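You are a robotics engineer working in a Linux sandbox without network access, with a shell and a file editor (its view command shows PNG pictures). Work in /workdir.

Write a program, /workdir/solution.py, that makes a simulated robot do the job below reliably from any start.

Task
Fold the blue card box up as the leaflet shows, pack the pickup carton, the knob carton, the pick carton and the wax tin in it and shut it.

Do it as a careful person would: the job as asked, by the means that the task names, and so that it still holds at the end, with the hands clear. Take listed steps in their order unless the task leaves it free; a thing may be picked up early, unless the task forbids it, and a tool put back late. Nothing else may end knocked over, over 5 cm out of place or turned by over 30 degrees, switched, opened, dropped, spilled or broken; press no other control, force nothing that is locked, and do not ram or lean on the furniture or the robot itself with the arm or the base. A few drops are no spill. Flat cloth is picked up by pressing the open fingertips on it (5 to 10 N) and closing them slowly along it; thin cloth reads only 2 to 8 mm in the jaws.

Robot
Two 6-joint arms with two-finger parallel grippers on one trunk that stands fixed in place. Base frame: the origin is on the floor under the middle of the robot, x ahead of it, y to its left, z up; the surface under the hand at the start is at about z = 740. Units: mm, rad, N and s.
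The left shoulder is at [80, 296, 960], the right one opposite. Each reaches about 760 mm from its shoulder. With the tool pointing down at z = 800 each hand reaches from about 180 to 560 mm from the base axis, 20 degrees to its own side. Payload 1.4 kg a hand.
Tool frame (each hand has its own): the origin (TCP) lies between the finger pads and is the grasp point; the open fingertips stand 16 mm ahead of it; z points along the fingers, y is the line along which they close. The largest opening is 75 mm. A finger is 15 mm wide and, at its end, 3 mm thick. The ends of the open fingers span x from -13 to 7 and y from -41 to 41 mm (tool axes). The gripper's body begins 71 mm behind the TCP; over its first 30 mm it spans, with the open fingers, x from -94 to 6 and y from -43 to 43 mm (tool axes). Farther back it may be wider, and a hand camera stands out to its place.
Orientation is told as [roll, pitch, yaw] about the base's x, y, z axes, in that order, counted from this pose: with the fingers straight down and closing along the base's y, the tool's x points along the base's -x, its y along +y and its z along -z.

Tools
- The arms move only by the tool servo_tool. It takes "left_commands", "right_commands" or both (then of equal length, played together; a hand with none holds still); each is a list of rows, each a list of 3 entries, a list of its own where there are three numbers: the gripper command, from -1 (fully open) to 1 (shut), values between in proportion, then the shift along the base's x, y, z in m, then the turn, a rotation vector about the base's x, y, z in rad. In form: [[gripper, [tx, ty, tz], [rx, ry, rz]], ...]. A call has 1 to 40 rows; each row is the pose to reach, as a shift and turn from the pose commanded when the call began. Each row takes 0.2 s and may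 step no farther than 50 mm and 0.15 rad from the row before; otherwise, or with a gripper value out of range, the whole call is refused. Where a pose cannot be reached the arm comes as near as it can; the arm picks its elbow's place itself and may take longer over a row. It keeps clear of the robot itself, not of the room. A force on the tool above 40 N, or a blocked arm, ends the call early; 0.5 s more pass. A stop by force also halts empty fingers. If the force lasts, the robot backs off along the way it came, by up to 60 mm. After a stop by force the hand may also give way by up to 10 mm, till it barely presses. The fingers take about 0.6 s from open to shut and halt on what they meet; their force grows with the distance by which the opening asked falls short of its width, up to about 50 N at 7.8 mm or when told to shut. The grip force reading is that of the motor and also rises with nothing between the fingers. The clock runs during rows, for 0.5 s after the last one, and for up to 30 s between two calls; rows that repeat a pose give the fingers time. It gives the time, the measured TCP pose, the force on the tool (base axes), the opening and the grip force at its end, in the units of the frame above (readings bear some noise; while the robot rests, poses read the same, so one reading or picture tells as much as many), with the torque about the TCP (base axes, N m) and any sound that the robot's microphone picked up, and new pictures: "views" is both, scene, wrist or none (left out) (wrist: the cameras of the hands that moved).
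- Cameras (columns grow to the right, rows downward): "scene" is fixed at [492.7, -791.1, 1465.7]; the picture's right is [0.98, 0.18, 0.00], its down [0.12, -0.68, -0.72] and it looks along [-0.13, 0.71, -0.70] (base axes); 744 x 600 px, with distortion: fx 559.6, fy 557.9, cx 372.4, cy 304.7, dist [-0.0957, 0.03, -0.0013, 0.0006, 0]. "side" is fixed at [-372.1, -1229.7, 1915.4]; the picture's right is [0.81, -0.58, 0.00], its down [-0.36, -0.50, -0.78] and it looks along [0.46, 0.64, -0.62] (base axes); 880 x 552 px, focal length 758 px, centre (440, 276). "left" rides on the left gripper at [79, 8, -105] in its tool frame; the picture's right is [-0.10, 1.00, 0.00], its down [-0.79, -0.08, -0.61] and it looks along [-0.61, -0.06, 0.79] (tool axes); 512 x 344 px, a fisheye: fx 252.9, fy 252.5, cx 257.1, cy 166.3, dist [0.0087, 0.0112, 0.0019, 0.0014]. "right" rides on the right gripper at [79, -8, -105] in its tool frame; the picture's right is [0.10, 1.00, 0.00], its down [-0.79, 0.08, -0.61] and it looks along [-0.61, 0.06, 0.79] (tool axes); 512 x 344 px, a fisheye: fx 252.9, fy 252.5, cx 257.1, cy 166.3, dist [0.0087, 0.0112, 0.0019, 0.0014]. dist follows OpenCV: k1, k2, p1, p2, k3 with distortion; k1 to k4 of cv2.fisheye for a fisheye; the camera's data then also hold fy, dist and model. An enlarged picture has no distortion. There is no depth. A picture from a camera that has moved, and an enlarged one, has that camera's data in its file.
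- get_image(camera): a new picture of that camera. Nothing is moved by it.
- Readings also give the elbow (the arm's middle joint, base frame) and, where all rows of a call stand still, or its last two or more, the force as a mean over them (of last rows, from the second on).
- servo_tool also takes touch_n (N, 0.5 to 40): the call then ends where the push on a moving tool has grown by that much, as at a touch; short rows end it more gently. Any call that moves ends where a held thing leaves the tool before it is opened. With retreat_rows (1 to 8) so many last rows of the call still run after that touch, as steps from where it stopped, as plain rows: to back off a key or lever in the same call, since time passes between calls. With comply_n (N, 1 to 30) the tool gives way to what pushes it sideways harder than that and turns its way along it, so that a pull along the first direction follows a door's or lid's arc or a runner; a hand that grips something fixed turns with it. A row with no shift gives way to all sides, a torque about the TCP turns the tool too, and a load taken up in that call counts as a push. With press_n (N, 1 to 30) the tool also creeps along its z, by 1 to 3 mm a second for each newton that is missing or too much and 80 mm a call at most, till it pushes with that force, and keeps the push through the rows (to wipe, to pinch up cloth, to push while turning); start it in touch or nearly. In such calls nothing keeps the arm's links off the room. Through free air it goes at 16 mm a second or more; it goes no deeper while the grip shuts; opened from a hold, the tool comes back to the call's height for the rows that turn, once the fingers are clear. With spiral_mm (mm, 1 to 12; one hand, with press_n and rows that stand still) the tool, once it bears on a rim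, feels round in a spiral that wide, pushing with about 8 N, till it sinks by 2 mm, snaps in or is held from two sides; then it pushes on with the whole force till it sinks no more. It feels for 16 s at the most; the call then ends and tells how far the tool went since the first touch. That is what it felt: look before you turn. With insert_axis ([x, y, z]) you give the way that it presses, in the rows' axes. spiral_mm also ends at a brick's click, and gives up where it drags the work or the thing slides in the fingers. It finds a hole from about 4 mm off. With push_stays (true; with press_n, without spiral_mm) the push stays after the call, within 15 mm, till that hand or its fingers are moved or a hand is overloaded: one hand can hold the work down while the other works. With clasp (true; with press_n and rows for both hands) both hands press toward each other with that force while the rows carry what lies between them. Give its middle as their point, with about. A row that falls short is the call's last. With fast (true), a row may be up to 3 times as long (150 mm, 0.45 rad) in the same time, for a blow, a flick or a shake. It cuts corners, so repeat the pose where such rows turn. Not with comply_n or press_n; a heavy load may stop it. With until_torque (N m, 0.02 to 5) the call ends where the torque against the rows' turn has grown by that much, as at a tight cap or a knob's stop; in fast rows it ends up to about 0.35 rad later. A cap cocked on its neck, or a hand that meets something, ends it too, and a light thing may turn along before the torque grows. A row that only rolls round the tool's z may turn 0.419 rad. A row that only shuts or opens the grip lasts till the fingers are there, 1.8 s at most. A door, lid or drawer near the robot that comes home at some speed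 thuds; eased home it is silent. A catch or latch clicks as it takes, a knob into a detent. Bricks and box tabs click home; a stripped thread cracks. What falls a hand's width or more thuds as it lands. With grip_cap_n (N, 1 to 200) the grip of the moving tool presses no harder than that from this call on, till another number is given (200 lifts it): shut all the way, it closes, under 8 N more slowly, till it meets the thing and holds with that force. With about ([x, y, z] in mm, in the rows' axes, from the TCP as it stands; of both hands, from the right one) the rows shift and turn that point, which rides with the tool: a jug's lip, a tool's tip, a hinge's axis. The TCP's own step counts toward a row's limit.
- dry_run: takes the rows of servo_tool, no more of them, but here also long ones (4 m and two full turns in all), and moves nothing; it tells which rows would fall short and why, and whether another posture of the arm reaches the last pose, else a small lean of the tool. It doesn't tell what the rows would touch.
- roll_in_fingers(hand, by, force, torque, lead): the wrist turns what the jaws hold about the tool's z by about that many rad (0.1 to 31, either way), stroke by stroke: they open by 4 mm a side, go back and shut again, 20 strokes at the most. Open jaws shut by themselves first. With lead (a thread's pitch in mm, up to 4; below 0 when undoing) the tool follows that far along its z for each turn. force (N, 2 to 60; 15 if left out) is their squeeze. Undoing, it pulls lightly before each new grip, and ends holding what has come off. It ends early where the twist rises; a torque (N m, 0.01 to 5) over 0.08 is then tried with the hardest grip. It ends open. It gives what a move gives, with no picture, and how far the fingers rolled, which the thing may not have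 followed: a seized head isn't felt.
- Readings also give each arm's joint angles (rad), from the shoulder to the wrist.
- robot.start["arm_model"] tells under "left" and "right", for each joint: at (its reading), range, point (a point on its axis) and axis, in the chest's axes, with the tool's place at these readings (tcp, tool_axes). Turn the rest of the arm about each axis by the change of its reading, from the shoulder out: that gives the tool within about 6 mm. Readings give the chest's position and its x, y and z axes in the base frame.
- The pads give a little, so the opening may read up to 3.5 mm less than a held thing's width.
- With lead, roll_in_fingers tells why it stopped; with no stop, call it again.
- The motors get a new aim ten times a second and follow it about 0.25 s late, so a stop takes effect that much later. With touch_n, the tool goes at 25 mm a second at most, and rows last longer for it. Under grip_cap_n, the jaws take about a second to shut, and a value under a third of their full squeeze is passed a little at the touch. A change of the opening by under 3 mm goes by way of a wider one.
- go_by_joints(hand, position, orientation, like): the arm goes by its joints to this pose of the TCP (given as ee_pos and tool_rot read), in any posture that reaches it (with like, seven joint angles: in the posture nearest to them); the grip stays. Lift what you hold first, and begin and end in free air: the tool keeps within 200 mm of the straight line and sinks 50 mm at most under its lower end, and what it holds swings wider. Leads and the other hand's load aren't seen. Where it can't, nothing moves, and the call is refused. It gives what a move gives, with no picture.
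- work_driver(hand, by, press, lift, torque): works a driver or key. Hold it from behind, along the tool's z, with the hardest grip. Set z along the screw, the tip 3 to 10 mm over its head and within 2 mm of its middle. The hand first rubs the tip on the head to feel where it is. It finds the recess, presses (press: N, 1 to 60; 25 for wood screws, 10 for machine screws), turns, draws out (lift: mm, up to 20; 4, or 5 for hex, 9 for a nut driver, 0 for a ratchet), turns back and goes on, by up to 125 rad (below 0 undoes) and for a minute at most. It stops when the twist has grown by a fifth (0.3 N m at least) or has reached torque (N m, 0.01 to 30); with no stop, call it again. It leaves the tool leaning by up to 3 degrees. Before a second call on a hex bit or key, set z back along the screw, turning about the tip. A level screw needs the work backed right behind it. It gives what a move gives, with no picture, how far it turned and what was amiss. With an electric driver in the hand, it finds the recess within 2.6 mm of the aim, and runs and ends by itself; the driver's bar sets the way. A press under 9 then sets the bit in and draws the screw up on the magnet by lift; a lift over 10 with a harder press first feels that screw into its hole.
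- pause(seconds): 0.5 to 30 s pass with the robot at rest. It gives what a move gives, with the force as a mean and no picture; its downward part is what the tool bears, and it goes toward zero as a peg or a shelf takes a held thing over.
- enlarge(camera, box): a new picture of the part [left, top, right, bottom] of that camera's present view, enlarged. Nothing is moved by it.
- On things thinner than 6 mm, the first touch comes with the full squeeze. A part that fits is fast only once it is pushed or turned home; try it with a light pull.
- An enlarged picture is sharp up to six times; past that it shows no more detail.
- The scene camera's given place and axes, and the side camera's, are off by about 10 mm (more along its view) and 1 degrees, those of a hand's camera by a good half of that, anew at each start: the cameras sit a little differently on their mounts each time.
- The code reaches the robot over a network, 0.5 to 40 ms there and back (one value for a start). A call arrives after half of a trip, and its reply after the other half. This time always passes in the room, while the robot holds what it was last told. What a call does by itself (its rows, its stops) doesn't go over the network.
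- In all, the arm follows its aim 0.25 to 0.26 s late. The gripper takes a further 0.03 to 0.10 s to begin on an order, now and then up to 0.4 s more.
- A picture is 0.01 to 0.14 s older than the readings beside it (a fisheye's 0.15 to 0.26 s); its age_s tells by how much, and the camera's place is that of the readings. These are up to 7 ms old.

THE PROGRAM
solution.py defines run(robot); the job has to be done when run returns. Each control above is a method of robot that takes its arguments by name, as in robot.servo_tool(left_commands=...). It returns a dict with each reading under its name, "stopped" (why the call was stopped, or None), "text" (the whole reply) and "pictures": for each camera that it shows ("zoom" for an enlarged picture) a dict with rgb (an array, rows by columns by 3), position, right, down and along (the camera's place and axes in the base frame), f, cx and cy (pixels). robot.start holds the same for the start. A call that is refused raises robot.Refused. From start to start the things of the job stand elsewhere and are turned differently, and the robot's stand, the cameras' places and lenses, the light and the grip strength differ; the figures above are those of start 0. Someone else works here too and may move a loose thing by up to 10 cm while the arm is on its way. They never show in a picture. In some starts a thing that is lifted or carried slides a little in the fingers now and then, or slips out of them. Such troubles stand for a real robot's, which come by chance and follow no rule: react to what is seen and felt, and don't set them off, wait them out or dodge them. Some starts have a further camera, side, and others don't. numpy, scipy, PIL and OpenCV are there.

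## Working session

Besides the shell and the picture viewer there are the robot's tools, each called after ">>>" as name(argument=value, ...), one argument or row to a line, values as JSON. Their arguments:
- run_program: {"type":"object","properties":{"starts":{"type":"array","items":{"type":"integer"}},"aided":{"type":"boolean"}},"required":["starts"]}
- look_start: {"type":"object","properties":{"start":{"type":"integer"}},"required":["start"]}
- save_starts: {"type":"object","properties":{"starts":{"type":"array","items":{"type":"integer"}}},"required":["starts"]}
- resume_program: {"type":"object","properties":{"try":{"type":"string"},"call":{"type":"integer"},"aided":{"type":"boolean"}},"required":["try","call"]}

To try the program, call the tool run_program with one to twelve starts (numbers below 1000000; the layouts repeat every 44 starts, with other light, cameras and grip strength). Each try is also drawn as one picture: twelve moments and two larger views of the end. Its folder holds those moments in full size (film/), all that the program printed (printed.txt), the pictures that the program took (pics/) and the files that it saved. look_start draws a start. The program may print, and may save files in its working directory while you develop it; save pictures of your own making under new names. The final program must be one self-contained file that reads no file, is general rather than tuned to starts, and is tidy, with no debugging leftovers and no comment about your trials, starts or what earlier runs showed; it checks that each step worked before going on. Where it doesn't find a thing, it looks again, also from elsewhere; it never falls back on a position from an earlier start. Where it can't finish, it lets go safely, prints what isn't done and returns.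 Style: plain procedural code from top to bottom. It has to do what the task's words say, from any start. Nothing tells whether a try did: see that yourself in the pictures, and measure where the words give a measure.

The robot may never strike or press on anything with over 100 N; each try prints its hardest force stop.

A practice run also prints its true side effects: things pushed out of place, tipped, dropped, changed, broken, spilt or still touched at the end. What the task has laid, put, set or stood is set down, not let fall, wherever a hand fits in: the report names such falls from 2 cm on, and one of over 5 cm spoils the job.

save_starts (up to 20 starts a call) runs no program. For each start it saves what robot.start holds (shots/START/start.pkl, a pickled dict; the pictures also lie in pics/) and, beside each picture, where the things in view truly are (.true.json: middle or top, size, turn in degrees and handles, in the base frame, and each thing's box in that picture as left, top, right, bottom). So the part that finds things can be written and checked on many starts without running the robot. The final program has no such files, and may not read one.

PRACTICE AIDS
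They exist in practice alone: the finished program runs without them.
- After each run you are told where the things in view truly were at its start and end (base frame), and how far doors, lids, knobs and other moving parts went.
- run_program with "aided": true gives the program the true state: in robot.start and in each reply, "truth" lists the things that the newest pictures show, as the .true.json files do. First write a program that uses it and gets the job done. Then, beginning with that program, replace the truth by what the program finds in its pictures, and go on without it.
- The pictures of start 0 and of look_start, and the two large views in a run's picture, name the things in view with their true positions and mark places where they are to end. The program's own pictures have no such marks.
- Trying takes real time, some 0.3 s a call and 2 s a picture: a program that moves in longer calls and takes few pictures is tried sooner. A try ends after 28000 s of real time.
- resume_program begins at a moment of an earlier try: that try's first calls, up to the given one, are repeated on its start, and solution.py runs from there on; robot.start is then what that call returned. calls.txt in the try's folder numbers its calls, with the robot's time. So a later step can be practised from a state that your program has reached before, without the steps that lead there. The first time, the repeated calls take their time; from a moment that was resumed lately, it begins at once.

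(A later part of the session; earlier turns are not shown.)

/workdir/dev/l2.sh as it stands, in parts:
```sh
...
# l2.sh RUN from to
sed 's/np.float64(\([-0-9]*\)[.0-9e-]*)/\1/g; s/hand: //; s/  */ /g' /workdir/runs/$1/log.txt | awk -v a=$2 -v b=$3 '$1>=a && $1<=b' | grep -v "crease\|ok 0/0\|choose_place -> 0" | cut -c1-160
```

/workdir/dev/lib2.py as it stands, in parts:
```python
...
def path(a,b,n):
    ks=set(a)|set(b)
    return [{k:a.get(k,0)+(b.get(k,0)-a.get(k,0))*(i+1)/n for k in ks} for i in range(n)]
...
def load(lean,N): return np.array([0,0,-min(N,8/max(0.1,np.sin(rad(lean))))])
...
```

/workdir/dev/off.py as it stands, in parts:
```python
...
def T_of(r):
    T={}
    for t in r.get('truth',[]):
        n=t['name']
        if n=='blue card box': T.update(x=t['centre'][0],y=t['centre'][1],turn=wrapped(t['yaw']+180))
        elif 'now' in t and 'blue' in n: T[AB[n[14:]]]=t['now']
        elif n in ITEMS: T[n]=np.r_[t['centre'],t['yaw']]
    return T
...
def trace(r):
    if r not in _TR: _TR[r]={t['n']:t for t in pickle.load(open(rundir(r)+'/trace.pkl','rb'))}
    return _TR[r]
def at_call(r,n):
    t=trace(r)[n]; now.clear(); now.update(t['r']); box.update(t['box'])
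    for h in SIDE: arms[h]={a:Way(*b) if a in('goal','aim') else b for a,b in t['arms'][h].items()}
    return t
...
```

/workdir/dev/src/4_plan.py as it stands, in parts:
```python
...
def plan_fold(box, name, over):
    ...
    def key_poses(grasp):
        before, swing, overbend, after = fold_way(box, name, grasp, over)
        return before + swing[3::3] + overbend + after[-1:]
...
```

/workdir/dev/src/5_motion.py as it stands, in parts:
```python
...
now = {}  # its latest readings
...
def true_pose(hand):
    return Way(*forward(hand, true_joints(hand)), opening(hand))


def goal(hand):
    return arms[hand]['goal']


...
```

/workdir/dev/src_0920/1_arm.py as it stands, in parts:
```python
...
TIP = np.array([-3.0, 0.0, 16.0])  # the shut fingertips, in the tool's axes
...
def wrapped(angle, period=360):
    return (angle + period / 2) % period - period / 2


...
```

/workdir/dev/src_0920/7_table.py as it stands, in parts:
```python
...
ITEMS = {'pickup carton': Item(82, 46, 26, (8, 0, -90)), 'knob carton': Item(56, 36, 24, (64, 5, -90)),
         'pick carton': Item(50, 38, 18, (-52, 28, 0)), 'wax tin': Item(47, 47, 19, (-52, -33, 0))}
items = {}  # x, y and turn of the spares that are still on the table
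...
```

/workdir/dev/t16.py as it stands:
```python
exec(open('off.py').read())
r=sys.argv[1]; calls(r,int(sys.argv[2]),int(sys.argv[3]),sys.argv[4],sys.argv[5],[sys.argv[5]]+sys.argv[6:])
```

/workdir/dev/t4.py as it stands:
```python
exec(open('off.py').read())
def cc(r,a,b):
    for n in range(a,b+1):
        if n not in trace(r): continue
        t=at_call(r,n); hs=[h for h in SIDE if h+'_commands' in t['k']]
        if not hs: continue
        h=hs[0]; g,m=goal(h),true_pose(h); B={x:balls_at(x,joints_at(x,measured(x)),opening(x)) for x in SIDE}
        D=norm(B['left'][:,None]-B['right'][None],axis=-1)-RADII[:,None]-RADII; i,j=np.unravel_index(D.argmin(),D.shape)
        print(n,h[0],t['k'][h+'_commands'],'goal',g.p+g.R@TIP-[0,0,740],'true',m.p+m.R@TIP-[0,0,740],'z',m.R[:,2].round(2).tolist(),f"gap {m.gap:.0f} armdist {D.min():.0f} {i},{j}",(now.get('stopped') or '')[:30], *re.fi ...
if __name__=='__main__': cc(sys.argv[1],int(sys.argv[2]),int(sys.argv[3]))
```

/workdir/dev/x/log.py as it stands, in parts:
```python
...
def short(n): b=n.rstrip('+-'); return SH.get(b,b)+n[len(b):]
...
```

```bash
cd /workdir/dev; python3 t4.py 103_start15 276 290 | cut -c1-200; python3 - <<'E'
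exec(open('off.py').read())
for n in range(276,289):
    at_call('103_start15',n); T=T_of(now); print(n,{short(k):round(float(v),1) for k,v in T.items() if k not in ITEMS and k in('x','y','turn','front','top','inner','side+','side-')},now['left_wrist_force'],'click' in now['text'])
for n in range(46,66):
    at_call('103_start12',n); T=T_of(now); P=true_pose('left');G=goal('left'); print(n,{short(k):round(float(v),1) for k,v in T.items() if k not in ITEMS and k in('x','y','turn','side-','front','inner','top')},'L',P.p+P.R@TIP,G.p+G.R@TIP,G.load[:3],G.R[:,2],now['left_wrist_force'],'R',now['right_wrist_force'])
E
python3 t16.py 103_start12 54 66 right side- | sed 's/  */ /g'
```

```text
276 l 8 goal [387.8 -47.5   5.5] true [382.8 -46.2   8.8] z [0.08, -0.02, -1.0] gap 12 armdist 125 8,16 
277 l 4 goal [387.8 -47.5   5.5] true [390.7 -46.4   9.7] z [0.11, -0.01, -0.99] gap 75 armdist 125 8,16 
278 l 3 goal [387.8 -47.5  80.5] true [390.2 -45.3  80.1] z [0.11, -0.01, -0.99] gap 75 armdist 121 33,13 
279 l 3 goal [387.8 -47.4  95. ] true [386.4 -45.7  95. ] z [0.05, -0.0, -1.0] gap 0 armdist 126 15,13 
280 l 1 goal [387.8 -47.4  95. ] true [386.5 -45.7  95.1] z [0.05, -0.0, -1.0] gap 0 armdist 126 15,13 
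281 l 2 goal [392.2 -47.7  63. ] true [393.9 -47.   64.4] z [0.05, -0.01, -1.0] gap 0 armdist 134 13,13 
282 l 1 goal [392.2 -47.7  63. ] true [392.2 -46.2  61.1] z [0.05, -0.01, -1.0] gap 0 armdist 135 13,13 
283 l 1 goal [392.2 -47.7  63. ] true [391.7 -46.9  60.8] z [0.05, -0.0, -1.0] gap 0 armdist 134 13,13 
284 l 3 goal [392.2 -47.7  52. ] true [390.7 -46.8  49.2] z [0.05, -0.01, -1.0] gap 0 armdist 135 13,13 
285 l 5 goal [392.2 -47.7  54. ] true [380.1 -32.2   9.8] z [0.0, 0.07, -1.0] gap 0 armdist 132 8,16 
286 l 4 goal [392.2 -47.7  54. ] true [377.9 -29.3   2. ] z [-0.0, 0.08, -1.0] gap 0 armdist 131 8,16 
287 l 9 goal [392.2 -47.7  56. ] true [389.9 -43.6  45.1] z [0.04, 0.01, -1.0] gap 0 armdist 136 13,13 
288 l 2 goal [392.2 -47.7  95. ] true [391.4 -45.9  91.6] z [0.05, 0.01, -1.0] gap 0 armdist 131 15,13 
289 l 4 goal [393.5 -45.1  92.1] true [394.4 -44.1  90.7] z [0.05, 0.01, -1.0] gap 0 armdist 132 15,13 
290 r 4 goal [ 355.9 -261.6   73.1] true [ 355.7 -261.3   72.9] z [0.23, 0.13, -0.97] gap 0 armdist 132 15,13 
276 {'x': 389.0, 'y': -122.0, 'turn': -8.0, 'FW': 89.7, 'IW': 103.5, 'WT': 75.5, 'S-': 91.3} [-6.3, 6.6, 2.0] False
277 {'x': 388.0, 'y': -131.0, 'turn': -8.0, 'FW': 89.7, 'IW': 103.1, 'WT': 75.9, 'S-': 91.3} [-1.0, 2.8, 1.4] False
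278 {'x': 388.0, 'y': -131.0, 'turn': -8.0, 'WT': 75.9, 'IW': 103.1, 'FW': 89.7, 'S-': 91.3} [9.3, -7.8, -0.6] False
279 {'x': 388.0, 'y': -131.0, 'turn': -8.0, 'WT': 75.9, 'IW': 103.1, 'FW': 89.7, 'S-': 91.3} [-8.4, 7.7, -0.7] False
280 {'x': 388.0, 'y': -131.0, 'turn': -8.0, 'WT': 75.9, 'IW': 103.1, 'FW': 89.7, 'S-': 91.3} [-7.5, 7.1, -1.6] False
281 {'x': 388.0, 'y': -131.0, 'turn': -8.0, 'WT': 75.9, 'IW': 103.1, 'FW': 89.7, 'S-': 91.3} [-0.6, -0.3, 3.2] False
282 {'x': 388.0, 'y': -131.0, 'turn': -8.0, 'WT': 75.9, 'IW': 103.1, 'FW': 89.7, 'S-': 91.3} [0.3, 1.7, 1.2] False
283 {'x': 388.0, 'y': -131.0, 'turn': -8.0, 'WT': 75.9, 'IW': 103.1, 'FW': 89.7, 'S-': 91.3} [0.7, -1.1, 1.6] False
284 {'x': 388.0, 'y': -131.0, 'turn': -8.0, 'WT': 75.9, 'FW': 89.7, 'IW': 103.1, 'S-': 91.3} [-1.7, 1.4, 1.0] False
285 {'x': 388.0, 'y': -132.0, 'turn': -8.0, 'FW': 89.6, 'IW': 102.3, 'WT': 76.7, 'S-': 91.3} [0.0, 0.1, 2.1] False
286 {'x': 388.0, 'y': -134.0, 'turn': -8.0, 'FW': 89.6, 'IW': 101.5, 'WT': 77.6, 'S-': 91.3} [5.3, -4.7, 12.5] False
287 {'x': 388.0, 'y': -134.0, 'turn': -8.0, 'WT': 77.6, 'FW': 89.6, 'IW': 101.5, 'S-': 91.3} [9.5, -10.1, -2.7] False
288 {'x': 388.0, 'y': -134.0, 'turn': -8.0, 'WT': 77.6, 'IW': 101.5, 'FW': 89.6, 'S-': 91.3} [-5.3, 4.7, -2.8] False
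46 {'x': 477.0, 'y': -217.0, 'turn': -34.0, 'S-': 16.8, 'FW': 0.5} L [269.7 409.4 973.5] [273. 410. 974.] [0. 0. 0.] [ 0.  0. -1.] [1.6, 1.0, -1.3] R [3.5, 0.9, 0.9]
47 {'x': 477.0, 'y': -217.0, 'turn': -34.0, 'IW': 0.0, 'WT': 0.1, 'FW': 0.5, 'S-': 16.8} L [505.9 -44.6 790.4] [507.  -41.9 788. ] [0. 0. 0.] [ 0.1 -0.2 -1. ] [4.8, -1.5, 1.5] R [2.5, 0.1, -0.4]
48 {'x': 477.0, 'y': -217.0, 'turn': -34.0, 'IW': 0.0, 'WT': 0.1, 'FW': 0.5, 'S-': 16.8} L [505.7 -44.4 788.9] [507.  -41.9 788. ] [0. 0. 0.] [ 0.1 -0.2 -1. ] [1.8, -1.1, 1.4] R [3.5, 0.1, 0.2]
49 {'x': 477.0, 'y': -217.0, 'turn': -34.0, 'IW': 0.0, 'WT': 0.1, 'FW': 0.5, 'S-': 16.8} L [505.9 -43.2 752. ] [506.  -42.2 750. ] [0. 0. 0.] [ 0.1 -0.2 -1. ] [1.7, -1.3, 2.4] R [2.8, 0.9, 0.3]
50 {'x': 477.0, 'y': -217.0, 'turn': -34.0, 'IW': 0.0, 'WT': 0.0, 'FW': -0.1, 'S-': 16.8} L [505.4 -43.1 745.9] [506.  -42.2 750. ] [0. 0. 0.] [ 0.1 -0.2 -1. ] [6.5, -2.9, 1.9] R [3.3, 1.9, -0.8]
51 {'x': 477.0, 'y': -217.0, 'turn': -34.0, 'IW': 0.0, 'WT': 0.0, 'FW': -0.1, 'S-': 16.8} L [505.4 -42.4 746.3] [506.  -42.2 750. ] [0. 0. 0.] [ 0.1 -0.2 -1. ] [3.5, -1.4, 0.1] R [3.2, -0.1, -0.1]
52 {'x': 477.0, 'y': -217.0, 'turn': -34.0, 'IW': 0.1, 'WT': 0.0, 'FW': -0.1, 'S-': 16.8} L [502.1 -40.1 737.2] [506.  -42.2 741. ] [  0.   0. -18.] [ 0.1 -0.2 -1. ] [-5.1, 3.8, 19.1] R [3.8, 0.2, -0.6]
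53 {'x': 477.0, 'y': -217.0, 'turn': -34.0, 'IW': 0.1, 'WT': 0.0, 'S-': 16.8, 'FW': -0.1} L [501.5 -41.  737.2] [506.  -42.2 741. ] [  0.   0. -18.] [ 0.1 -0.2 -1. ] [-1.6, 0.3, 17.1] R [1.1, -0.2, 1.6]
54 {'x': 477.0, 'y': -217.0, 'turn': -34.0, 'IW': 0.1, 'WT': 0.0, 'S-': 16.8, 'FW': -0.1} L [501.5 -41.  737.2] [506.  -42.2 741. ] [  0.   0. -18.] [ 0.1 -0.2 -1. ] [-2.1, 1.1, 18.0] R [0.3, 0.5, 1.9]
55 {'x': 477.0, 'y': -217.0, 'turn': -34.0, 'IW': 0.1, 'WT': 0.0, 'S-': 16.8, 'FW': -0.1} L [500.8 -41.4 737.6] [506.  -42.2 741. ] [ -2.1   1.4 -18. ] [ 0.1 -0.2 -1. ] [-2.9, 1.8, 15.8] R [-0.3, -0.6, 2.4]
56 {'x': 477.0, 'y': -217.0, 'turn': -34.0, 'S-': 16.8, 'IW': 0.1, 'WT': 0.0, 'FW': -0.1} L [500.7 -41.7 737.8] [506.  -42.2 741. ] [ -2.1   1.4 -18. ] [ 0.1 -0.2 -1. ] [-0.9, 0.5, 15.9] R [0.6, -0.9, 2.7]
57 {'x': 477.0, 'y': -217.0, 'turn': -34.0, 'S-': 16.8, 'IW': 0.1, 'WT': 0.0, 'FW': -0.1} L [500.7 -41.7 737.8] [506.  -42.2 741. ] [ -2.1   1.4 -18. ] [ 0.1 -0.2 -1. ] [-1.2, 0.9, 16.5] R [-5.1, -1.4, 2.6]
58 {'x': 477.0, 'y': -217.0, 'turn': -34.0, 'S-': 16.8, 'IW': 0.1, 'WT': 0.0, 'FW': -0.1} L [500.7 -41.7 737.8] [506.  -42.2 741. ] [ -2.1   1.4 -18. ] [ 0.1 -0.2 -1. ] [-1.6, 1.1, 15.4] R [-0.7, -0.2, -1.5]
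59 {'x': 517.0, 'y': -220.0, 'turn': -22.0, 'S-': 32.9, 'IW': 2.9, 'WT': 2.7, 'FW': 1.4} L [503.1 -40.7 737.8] [506.  -42.2 741. ] [ -2.1   1.4 -18. ] [ 0.1 -0.2 -1. ] [0.1, 0.7, 15.8] R [-8.5, 0.6, -0.3]
60 {'x': 527.0, 'y': -221.0, 'turn': -19.0, 'S-': 34.2, 'IW': 2.3, 'WT': 2.2, 'FW': 1.1} L [504.  -40.5 737.8] [506.  -42.2 741. ] [ -2.1   1.4 -18. ] [ 0.1 -0.2 -1. ] [0.9, -0.2, 15.8] R [-8.1, 0.8, 0.0]
61 {'x': 533.0, 'y': -221.0, 'turn': -17.0, 'S-': 34.0, 'IW': 0.7, 'WT': 0.7, 'FW': 0.3} L [504.2 -40.6 737.8] [506.  -42.2 741. ] [ -2.1   1.4 -18. ] [ 0.1 -0.2 -1. ] [-0.6, -0.3, 14.9] R [-8.3, 0.1, 0.1]
62 {'x': 534.0, 'y': -221.0, 'turn': -16.0, 'S-': 30.6, 'IW': 0.4, 'WT': -0.3, 'FW': -0.0} L [504.3 -40.6 737.7] [506.  -42.2 741. ] [ -2.1   1.4 -18. ] [ 0.1 -0.2 -1. ] [0.2, -1.7, 16.1] R [-9.1, 1.3, 5.7]
63 {'x': 534.0, 'y': -221.0, 'turn': -16.0, 'S-': 25.8, 'IW': 0.4, 'WT': -0.3, 'FW': -0.0} L [504.3 -40.6 737.7] [506.  -42.2 741. ] [ -2.1   1.4 -18. ] [ 0.1 -0.2 -1. ] [0.7, 0.1, 15.5] R [-7.4, 2.1, 7.1]
64 {'x': 534.0, 'y': -221.0, 'turn': -16.0, 'S-': 23.1, 'IW': 0.4, 'WT': -0.3, 'FW': -0.0} L [504.4 -40.6 737.7] [506.  -42.2 741. ] [ -2.1   1.4 -18. ] [ 0.1 -0.2 -1. ] [-0.2, 0.0, 16.1] R [-6.6, 1.8, 8.1]
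65 {'x': 535.0, 'y': -221.0, 'turn': -16.0, 'S-': 22.9, 'IW': 0.4, 'WT': -0.3, 'FW': -0.0} L [504.4 -40.6 737.7] [506.  -42.2 741. ] [ -2.1   1.4 -18. ] [ 0.1 -0.2 -1. ] [-0.3, 0.0, 16.3] R [-7.1, 1.9, 8.2]
54 r 1 goal [-45. 27.1 57.7] g68 load [0. 0. 0.] err [-1.4 0.9 -0.5] rot [ 0.1 0. -0.1] gap 68.0 ff 0.0 F [0.6 0. 1.9] S-=17 
56 r 3 goal [-45. 26.9 12.6] g68 load [0. 0. 0.] err [-0.8 1.6 -0.2] rot [-0.2 -0. 0.1] gap 68.0 ff 0.0 F [-0.4 -1. 2.7] S-=17 
57 r 1 goal [-45. 26.9 12.6] g68 load [0. 0. 0.] err [-2.9 0.9 -3.1] rot [0.2 0.5 0.3] gap 68.0 ff 0.1 F [-3.9 3.5 2.6] S-=17 
58 r 1 goal [-45. 26.9 12.6] g68 load [0. 0. 0.] err [ 0.1 0. -1.5] rot [0.2 0.1 0.1] gap 68.0 ff 0.1 F [-0.5 0.5 -1.5] S-=17 
59 r 15 goal [-45. -11.6 40.5] g30 load [-0. -4.3 0. ] err [-6.8 -7.2 -1.8] rot [-1.5 1.5 -0. ] gap 30.3 ff 1.3 F [-4.1 7.5 -0.3] S-=33 
60 r 3 goal [-45. -29. 39.9] g30 load [-0. -4. -1.4] err [-9. -3.3 -4.3] rot [-1.1 1.9 0.1] gap 30.3 ff 1.4 F [-3.7 7.2 0. ] S-=34 
61 r 2 goal [-45. -42.3 32.9] g30 load [-0. -3.4 -3.5] err [-12.4 3.1 -8.9] rot [ 0.4 2.5 -0.2] gap 30.3 ff 1.9 F [-4.4 7. 0.1] S-=34 
62 r 2 goal [-45. -51.5 21.4] g30 load [ 0. -2.2 -5.1] err [-13.8 11.6 -4.6] rot [1.8 3. 0.1] gap 30.3 ff 2.5 F [-3.8 8.3 5.7] S-=31 
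63 r 1 goal [-45. -53.2 17.9] g30 load [-0. -1.5 -5.5] err [-14.2 14.8 -3.2] rot [2.7 3.2 0.4] gap 30.6 ff 3.9 F [-2.3 7.4 7.1] S-=26 
64 r 1 goal [-45. -53.2 17.9] g30 load [ 0. -1.8 -7.2] err [-14.7 15. -4.6] rot [2.9 3.2 0.4] gap 30.6 ff 4.7 F [-2.1 6.5 8.1] S-=23 
65 r pause goal [-45. -53.2 17.9] g30 load [ 0. -1.8 -7.2] err [-14.6 14.9 -4.6] rot [2.9 3.2 0.5] gap 30.6 ff 3.7 F [-2.3 7. 8.2] S-=23 
66 r 11 goal [-45. -0.1 91.1] g30 load [0. 0. 0.] err [-1.3 1. -1.2] rot [0.5 0.2 0.1] gap 29.9 ff 0.1 F [-3.7 2.2 -3.1] S-=18 
```

```bash
cd /workdir/dev; cat > t19.py <<'E'
exec(open('off.py').read())
import re
rows=[]
for d in sorted(glob.glob('/workdir/runs/*_start*')):
    r=os.path.basename(d)
    if int(r[:3])<80 or not os.path.exists(d+'/trace.pkl') or not os.path.exists(d+'/log.txt'): continue
    L=open(d+'/log.txt').read().split('\n')
    for i,l in enumerate(L):
        m=re.search(r'^\s*(\d+).* bend (side.|wing.|flap) (\d+)',l)
        if not m: continue
        P=next((x for x in L[i:i+60] if 'make_room -> ' in x),None); O=next((x for x in L[i+1:i+70] if 'overbend' in x or ' bend ' in x),None)
        if not P or not O or 'overbend' not in O: continue
        g=re.search(r"hand: (\w+), flip: (\S+), along: (\S+), pitch: (\S+)\} \((\S+), (\S+)\)",P)
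        if not g: continue
        n0,n1=int(P.split()[0]),int(O.split()[0])
        try: tr=trace(r)
        except Exception: continue
        def T(n,s):
            for k in range(n,n+8*s,s):
                if k in tr:
                    t=T_of(tr[k]['r'])
                    if 'x' in t and m[2] in t: return t
        a,b=T(n0+3,1),T(n1,-1)
        if not a or not b: continue
        al=float(g[3]); v={'side+':-al,'side-':al,'wing+':-222-al,'wing-':-222+al}.get(m[2]); lever=abs(float(g[6])-v) if v is not None else abs(float(g[5])+al)
        rows.append((m[2][:4],lever,r,m[2],g.groups(),round(a[m[2]]),round(b[m[2]]),round(np.hypot(a['x']-b['x'],a['y']-b['y'])),round(wrapped(b['turn']-a['turn']))))
for x in sorted(rows):
    if x[0]=='side' or x[-2]>6 or x[-3]<90: print(*[str(y).replace("'",'') for y in x[1:]])
print(len(rows))
E
python3 t19.py
```

```text
Traceback (most recent call last):
  File "/workdir/dev/t19.py", line 25, in <module>
    al=float(g[3]); v={'side+':-al,'side-':al,'wing+':-222-al,'wing-':-222+al}.get(m[2]); lever=abs(float(g[6])-v) if v is not None else abs(float(g[5])+al)
                                                                                                    ~~~~~^^^^^^
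ValueError: could not convert string to float: '50)'
```

```bash
cd /workdir/dev; sed -i 's/\\((\\S+), (\\S+)\\)/\\(([-0-9]+), ([-0-9]+)\\)/' t19.py; python3 t19.py
```

```text
15.0 096_start6 side+ (right, -1, 0, 12, -60, 15) 84 160 1 0
50.0 092_start10 side+ (right, 1, 0, 12, -30, 50) 79 156 1 0
50.0 092_start10 side- (right, -1, 0, 0, 0, 50) 16 155 1 0
50.0 095_start0 side+ (right, 1, 0, 12, -30, 50) 87 158 1 0
50.0 095_start3 side+ (right, 1, 0, 0, -60, 50) 84 160 0 0
50.0 095_start3 side+ (right, 1, 0, 22, 0, 50) 15 143 1 0
50.0 095_start5 side- (right, -1, 0, 0, 0, 50) 16 155 2 1
50.0 096_start47 side+ (right, 1, 0, 0, -60, 50) 83 154 0 0
50.0 096_start47 side+ (right, 1, 0, 22, 0, 50) 16 141 0 0
50.0 102_start10 side+ (right, 1, 0, 12, -30, 50) 79 159 1 0
50.0 102_start10 side- (right, -1, 0, 0, 0, 50) 17 156 1 0
50.0 102_start18 side+ (right, -1, 0, 12, -60, 50) 17 147 0 0
50.0 103_start12 side+ (right, 1, 0, 12, 0, 50) 83 154 0 0
50.0 103_start12 side+ (right, 1, 0, 22, -60, 50) 17 141 1 0
50.0 103_start3 side+ (right, 1, 0, 0, -60, 50) 85 156 0 0
50.0 103_start3 side+ (right, 1, 0, 22, 0, 50) 19 143 1 0
50.0 103_start5 side+ (right, 1, 0, 22, -30, 50) 17 144 1 0
50.0 103_start5 side- (right, -1, 0, 0, 0, 50) 14 154 2 0
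95.0 092_start0 side+ (left, 1, -45, -22, 0, -50) 17 148 1 0
95.0 092_start0 side- (right, -1, -45, 0, 0, 50) 17 158 1 0
95.0 092_start7 side- (right, -1, -45, 0, 0, 50) 16 159 1 0
95.0 095_start0 side+ (left, 1, -45, -22, 0, -50) 12 147 1 0
95.0 095_start0 side- (right, -1, -45, 0, 0, 50) 17 155 0 0
95.0 095_start5 side+ (right, 1, 45, 0, -60, 50) 21 142 3 -1
95.0 096_start4 side+ (right, 1, 45, 0, -30, 50) 17 142 4 -1
95.0 096_start4 side- (right, 1, -45, -12, 0, 50) 16 152 1 1
95.0 096_start6 side+ (right, 1, 45, 12, -30, 50) 21 141 2 -1
95.0 096_start6 side- (right, 1, -45, -12, 0, 50) 15 146 11 4
95.0 102_start13 side- (right, 1, -45, -12, 0, 50) 14 124 21 8
95.0 102_start13 side- (right, 1, -45, -12, 0, 50) 68 161 1 0
95.0 102_start8 side+ (right, 1, 45, 0, -30, 50) 84 155 0 0
95.0 102_start8 side+ (right, 1, 45, 22, 0, 50) 16 142 2 -1
95.0 103_start15 side+ (right, 1, 45, 0, -60, 50) 17 144 4 -1
110.0 095_start5 side+ (right, 1, 0, 12, -60, 110) 84 150 0 0
110.0 096_start4 side+ (right, 1, 0, 12, 20, 110) 84 150 1 0
110.0 096_start46 side+ (right, 1, 0, 12, -60, 110) 14 144 4 -1
110.0 096_start46 side+ (right, 1, 0, 12, -60, 110) 85 150 1 0
110.0 102_start13 side+ (right, 1, 0, 12, -60, 110) 15 141 4 -2
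110.0 102_start13 side+ (right, 1, 0, 12, 20, 110) 84 148 0 0
110.0 103_start15 side+ (right, 1, 0, 12, -20, 110) 86 149 0 0
110.0 103_start15 side- (right, 1, 0, -12, 20, 110) 16 150 1 1
155.0 092_start7 side+ (right, 1, 45, 0, 20, 110) 17 146 2 -1
155.0 095_start3 side- (right, 1, -45, -12, -20, 110) 19 148 2 1
155.0 096_start46 side- (right, 1, -45, -12, -20, 110) 17 150 3 1
155.0 096_start47 side- (right, 1, -45, -12, -20, 110) 16 147 4 1
155.0 102_start18 side- (right, 1, -45, 0, -20, 110) 16 149 3 1
155.0 102_start8 side- (right, 1, -45, -12, -20, 110) 15 150 3 1
155.0 103_start3 side- (right, 1, -45, -12, -20, 110) 17 150 3 1
165.0 092_start10 side+ (right, -1, 0, 0, 60, 165) 17 136 16 -5
165.0 102_start10 side+ (right, -1, 0, 0, 60, 165) 17 137 24 -7
210.0 096_start6 side- (right, 1, -45, -12, -60, 165) 13 19 58 18
210.0 103_start12 side- (right, 1, -45, -12, -60, 165) 17 23 57 18
210.0 103_start12 side- (right, 1, -45, -12, -60, 165) 18 20 57 17
210.0 103_start12 side- (right, 1, -45, 0, -60, 165) 19 144 11 3
37.0 102_start8 wing+ (right, 1, 0, -12, -60, -185) 14 14 1 1
37.0 102_start8 wing+ (right, 1, 0, -12, -60, -185) 14 14 2 0
67.0 102_start18 wing- (right, -1, 0, -12, 0, -155) 10 14 2 3
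67.0 102_start8 wing+ (right, 1, 0, 0, 0, -155) 11 11 0 0
99
```

```bash
cd /workdir/dev; wc -l src/*; grep -n "^def " src/9_steps.py src/4_plan.py
```

```text
   162 src/1_arm.py
   110 src/2_box.py
   199 src/3_ways.py
   252 src/4_plan.py
   298 src/5_motion.py
   448 src/6_sight.py
   172 src/7_table.py
   159 src/8_look.py
   801 src/9_steps.py
  2601 total
src/9_steps.py:8:def persist(action, *arguments, tries=5):
src/9_steps.py:20:def item_grasps(name, hand, roll, pitch, square):
src/9_steps.py:38:def open_for(grasp):
src/9_steps.py:42:def held(grasp):
src/9_steps.py:47:def off_all_but(name):
src/9_steps.py:53:def plan_shift(name, targets, leans, square):
src/9_steps.py:73:def looks_down(grasp):
src/9_steps.py:78:def pick_up(name, grasp):
src/9_steps.py:105:def put_down(grasp, target, base):
src/9_steps.py:128:def shift_item(name, plan, target, base=0.0):
src/9_steps.py:144:def free_spots(name, states):
src/9_steps.py:157:def is_handy(name, place):
src/9_steps.py:164:def plan_aside(name, states):
src/9_steps.py:176:def turn_item(name):
src/9_steps.py:199:def put_aside(name, states=()):
src/9_steps.py:209:def in_box(name):
src/9_steps.py:215:def pack(name):
src/9_steps.py:241:def displacement(a, b):
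src/9_steps.py:246:def in_the_way(space):
src/9_steps.py:250:def choose_place(planner, station):
src/9_steps.py:275:def move_box(place):
src/9_steps.py:306:def make_room(planner, station):
src/9_steps.py:331:def lift(name, hand, grasp):
src/9_steps.py:378:def plan_crease(state, name, over):
src/9_steps.py:386:def crease(name, over, station, least=9):
src/9_steps.py:402:def overbend(hand, name, grasp, over):
src/9_steps.py:422:def bend(name, over, station):
src/9_steps.py:450:def fold(name, least, over, most, station):
src/9_steps.py:469:def fold_sides():
src/9_steps.py:476:def plan_front(state):
src/9_steps.py:485:def fold_front_ears():
src/9_steps.py:492:def seat(mark):
src/9_steps.py:506:def roll_front():
src/9_steps.py:541:def squeeze_front(grasp):
src/9_steps.py:556:def press_front(u):
src/9_steps.py:570:def lock_front():
src/9_steps.py:585:def fold_back_ears():
src/9_steps.py:590:def fold_lid_edges():
src/9_steps.py:598:def plan_lid(state):
src/9_steps.py:605:def swing_back():
src/9_steps.py:630:def raise_back():
src/9_steps.py:638:def pack_all():
src/9_steps.py:643:def lower_lid():
src/9_steps.py:674:def facing_box():
src/9_steps.py:679:def take_lid_over():
src/9_steps.py:702:def tuck_flap(state):
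src/9_steps.py:728:def press_lid():
src/9_steps.py:736:def is_shut():
src/9_steps.py:740:def shut_once():
src/9_steps.py:757:def shut():
src/9_steps.py:765:def withdraw():
src/9_steps.py:781:def begin(robot):
src/9_steps.py:789:def run(robot):
src/4_plan.py:24:def balls_at(hand, q, gap):
src/4_plan.py:35:def off_bulky(points):
src/4_plan.py:40:def off_room(balls):
src/4_plan.py:46:def off_stand(hand, q):
src/4_plan.py:54:def off_panels(balls, states, names=FOLDS):
src/4_plan.py:66:def off_arm(balls, others):
src/4_plan.py:74:def off_limits(slack):
src/4_plan.py:79:def aims_for(hand, q, load):
src/4_plan.py:84:def off_robot(hand, q, aims):
src/4_plan.py:90:def sweep(hand, way):
src/4_plan.py:100:def claimed(hand, way):
src/4_plan.py:122:def options(**choices):
src/4_plan.py:128:def plan_hold(hand, states, spots, others):
src/4_plan.py:157:def plan(box, make_way, grasps, touched=(), states=None, spots=None, off_more=None):
src/4_plan.py:185:def plan_lift(box, name):
src/4_plan.py:194:def fold_way(box, name, grasp, over):
src/4_plan.py:198:def plan_fold(box, name, over):
src/4_plan.py:216:def plan_roll(box):
src/4_plan.py:224:def plan_seat(box, mark):
src/4_plan.py:229:def standing_walls(box):
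src/4_plan.py:233:def drag_point(box):
src/4_plan.py:237:def plan_move(box, goal):
```

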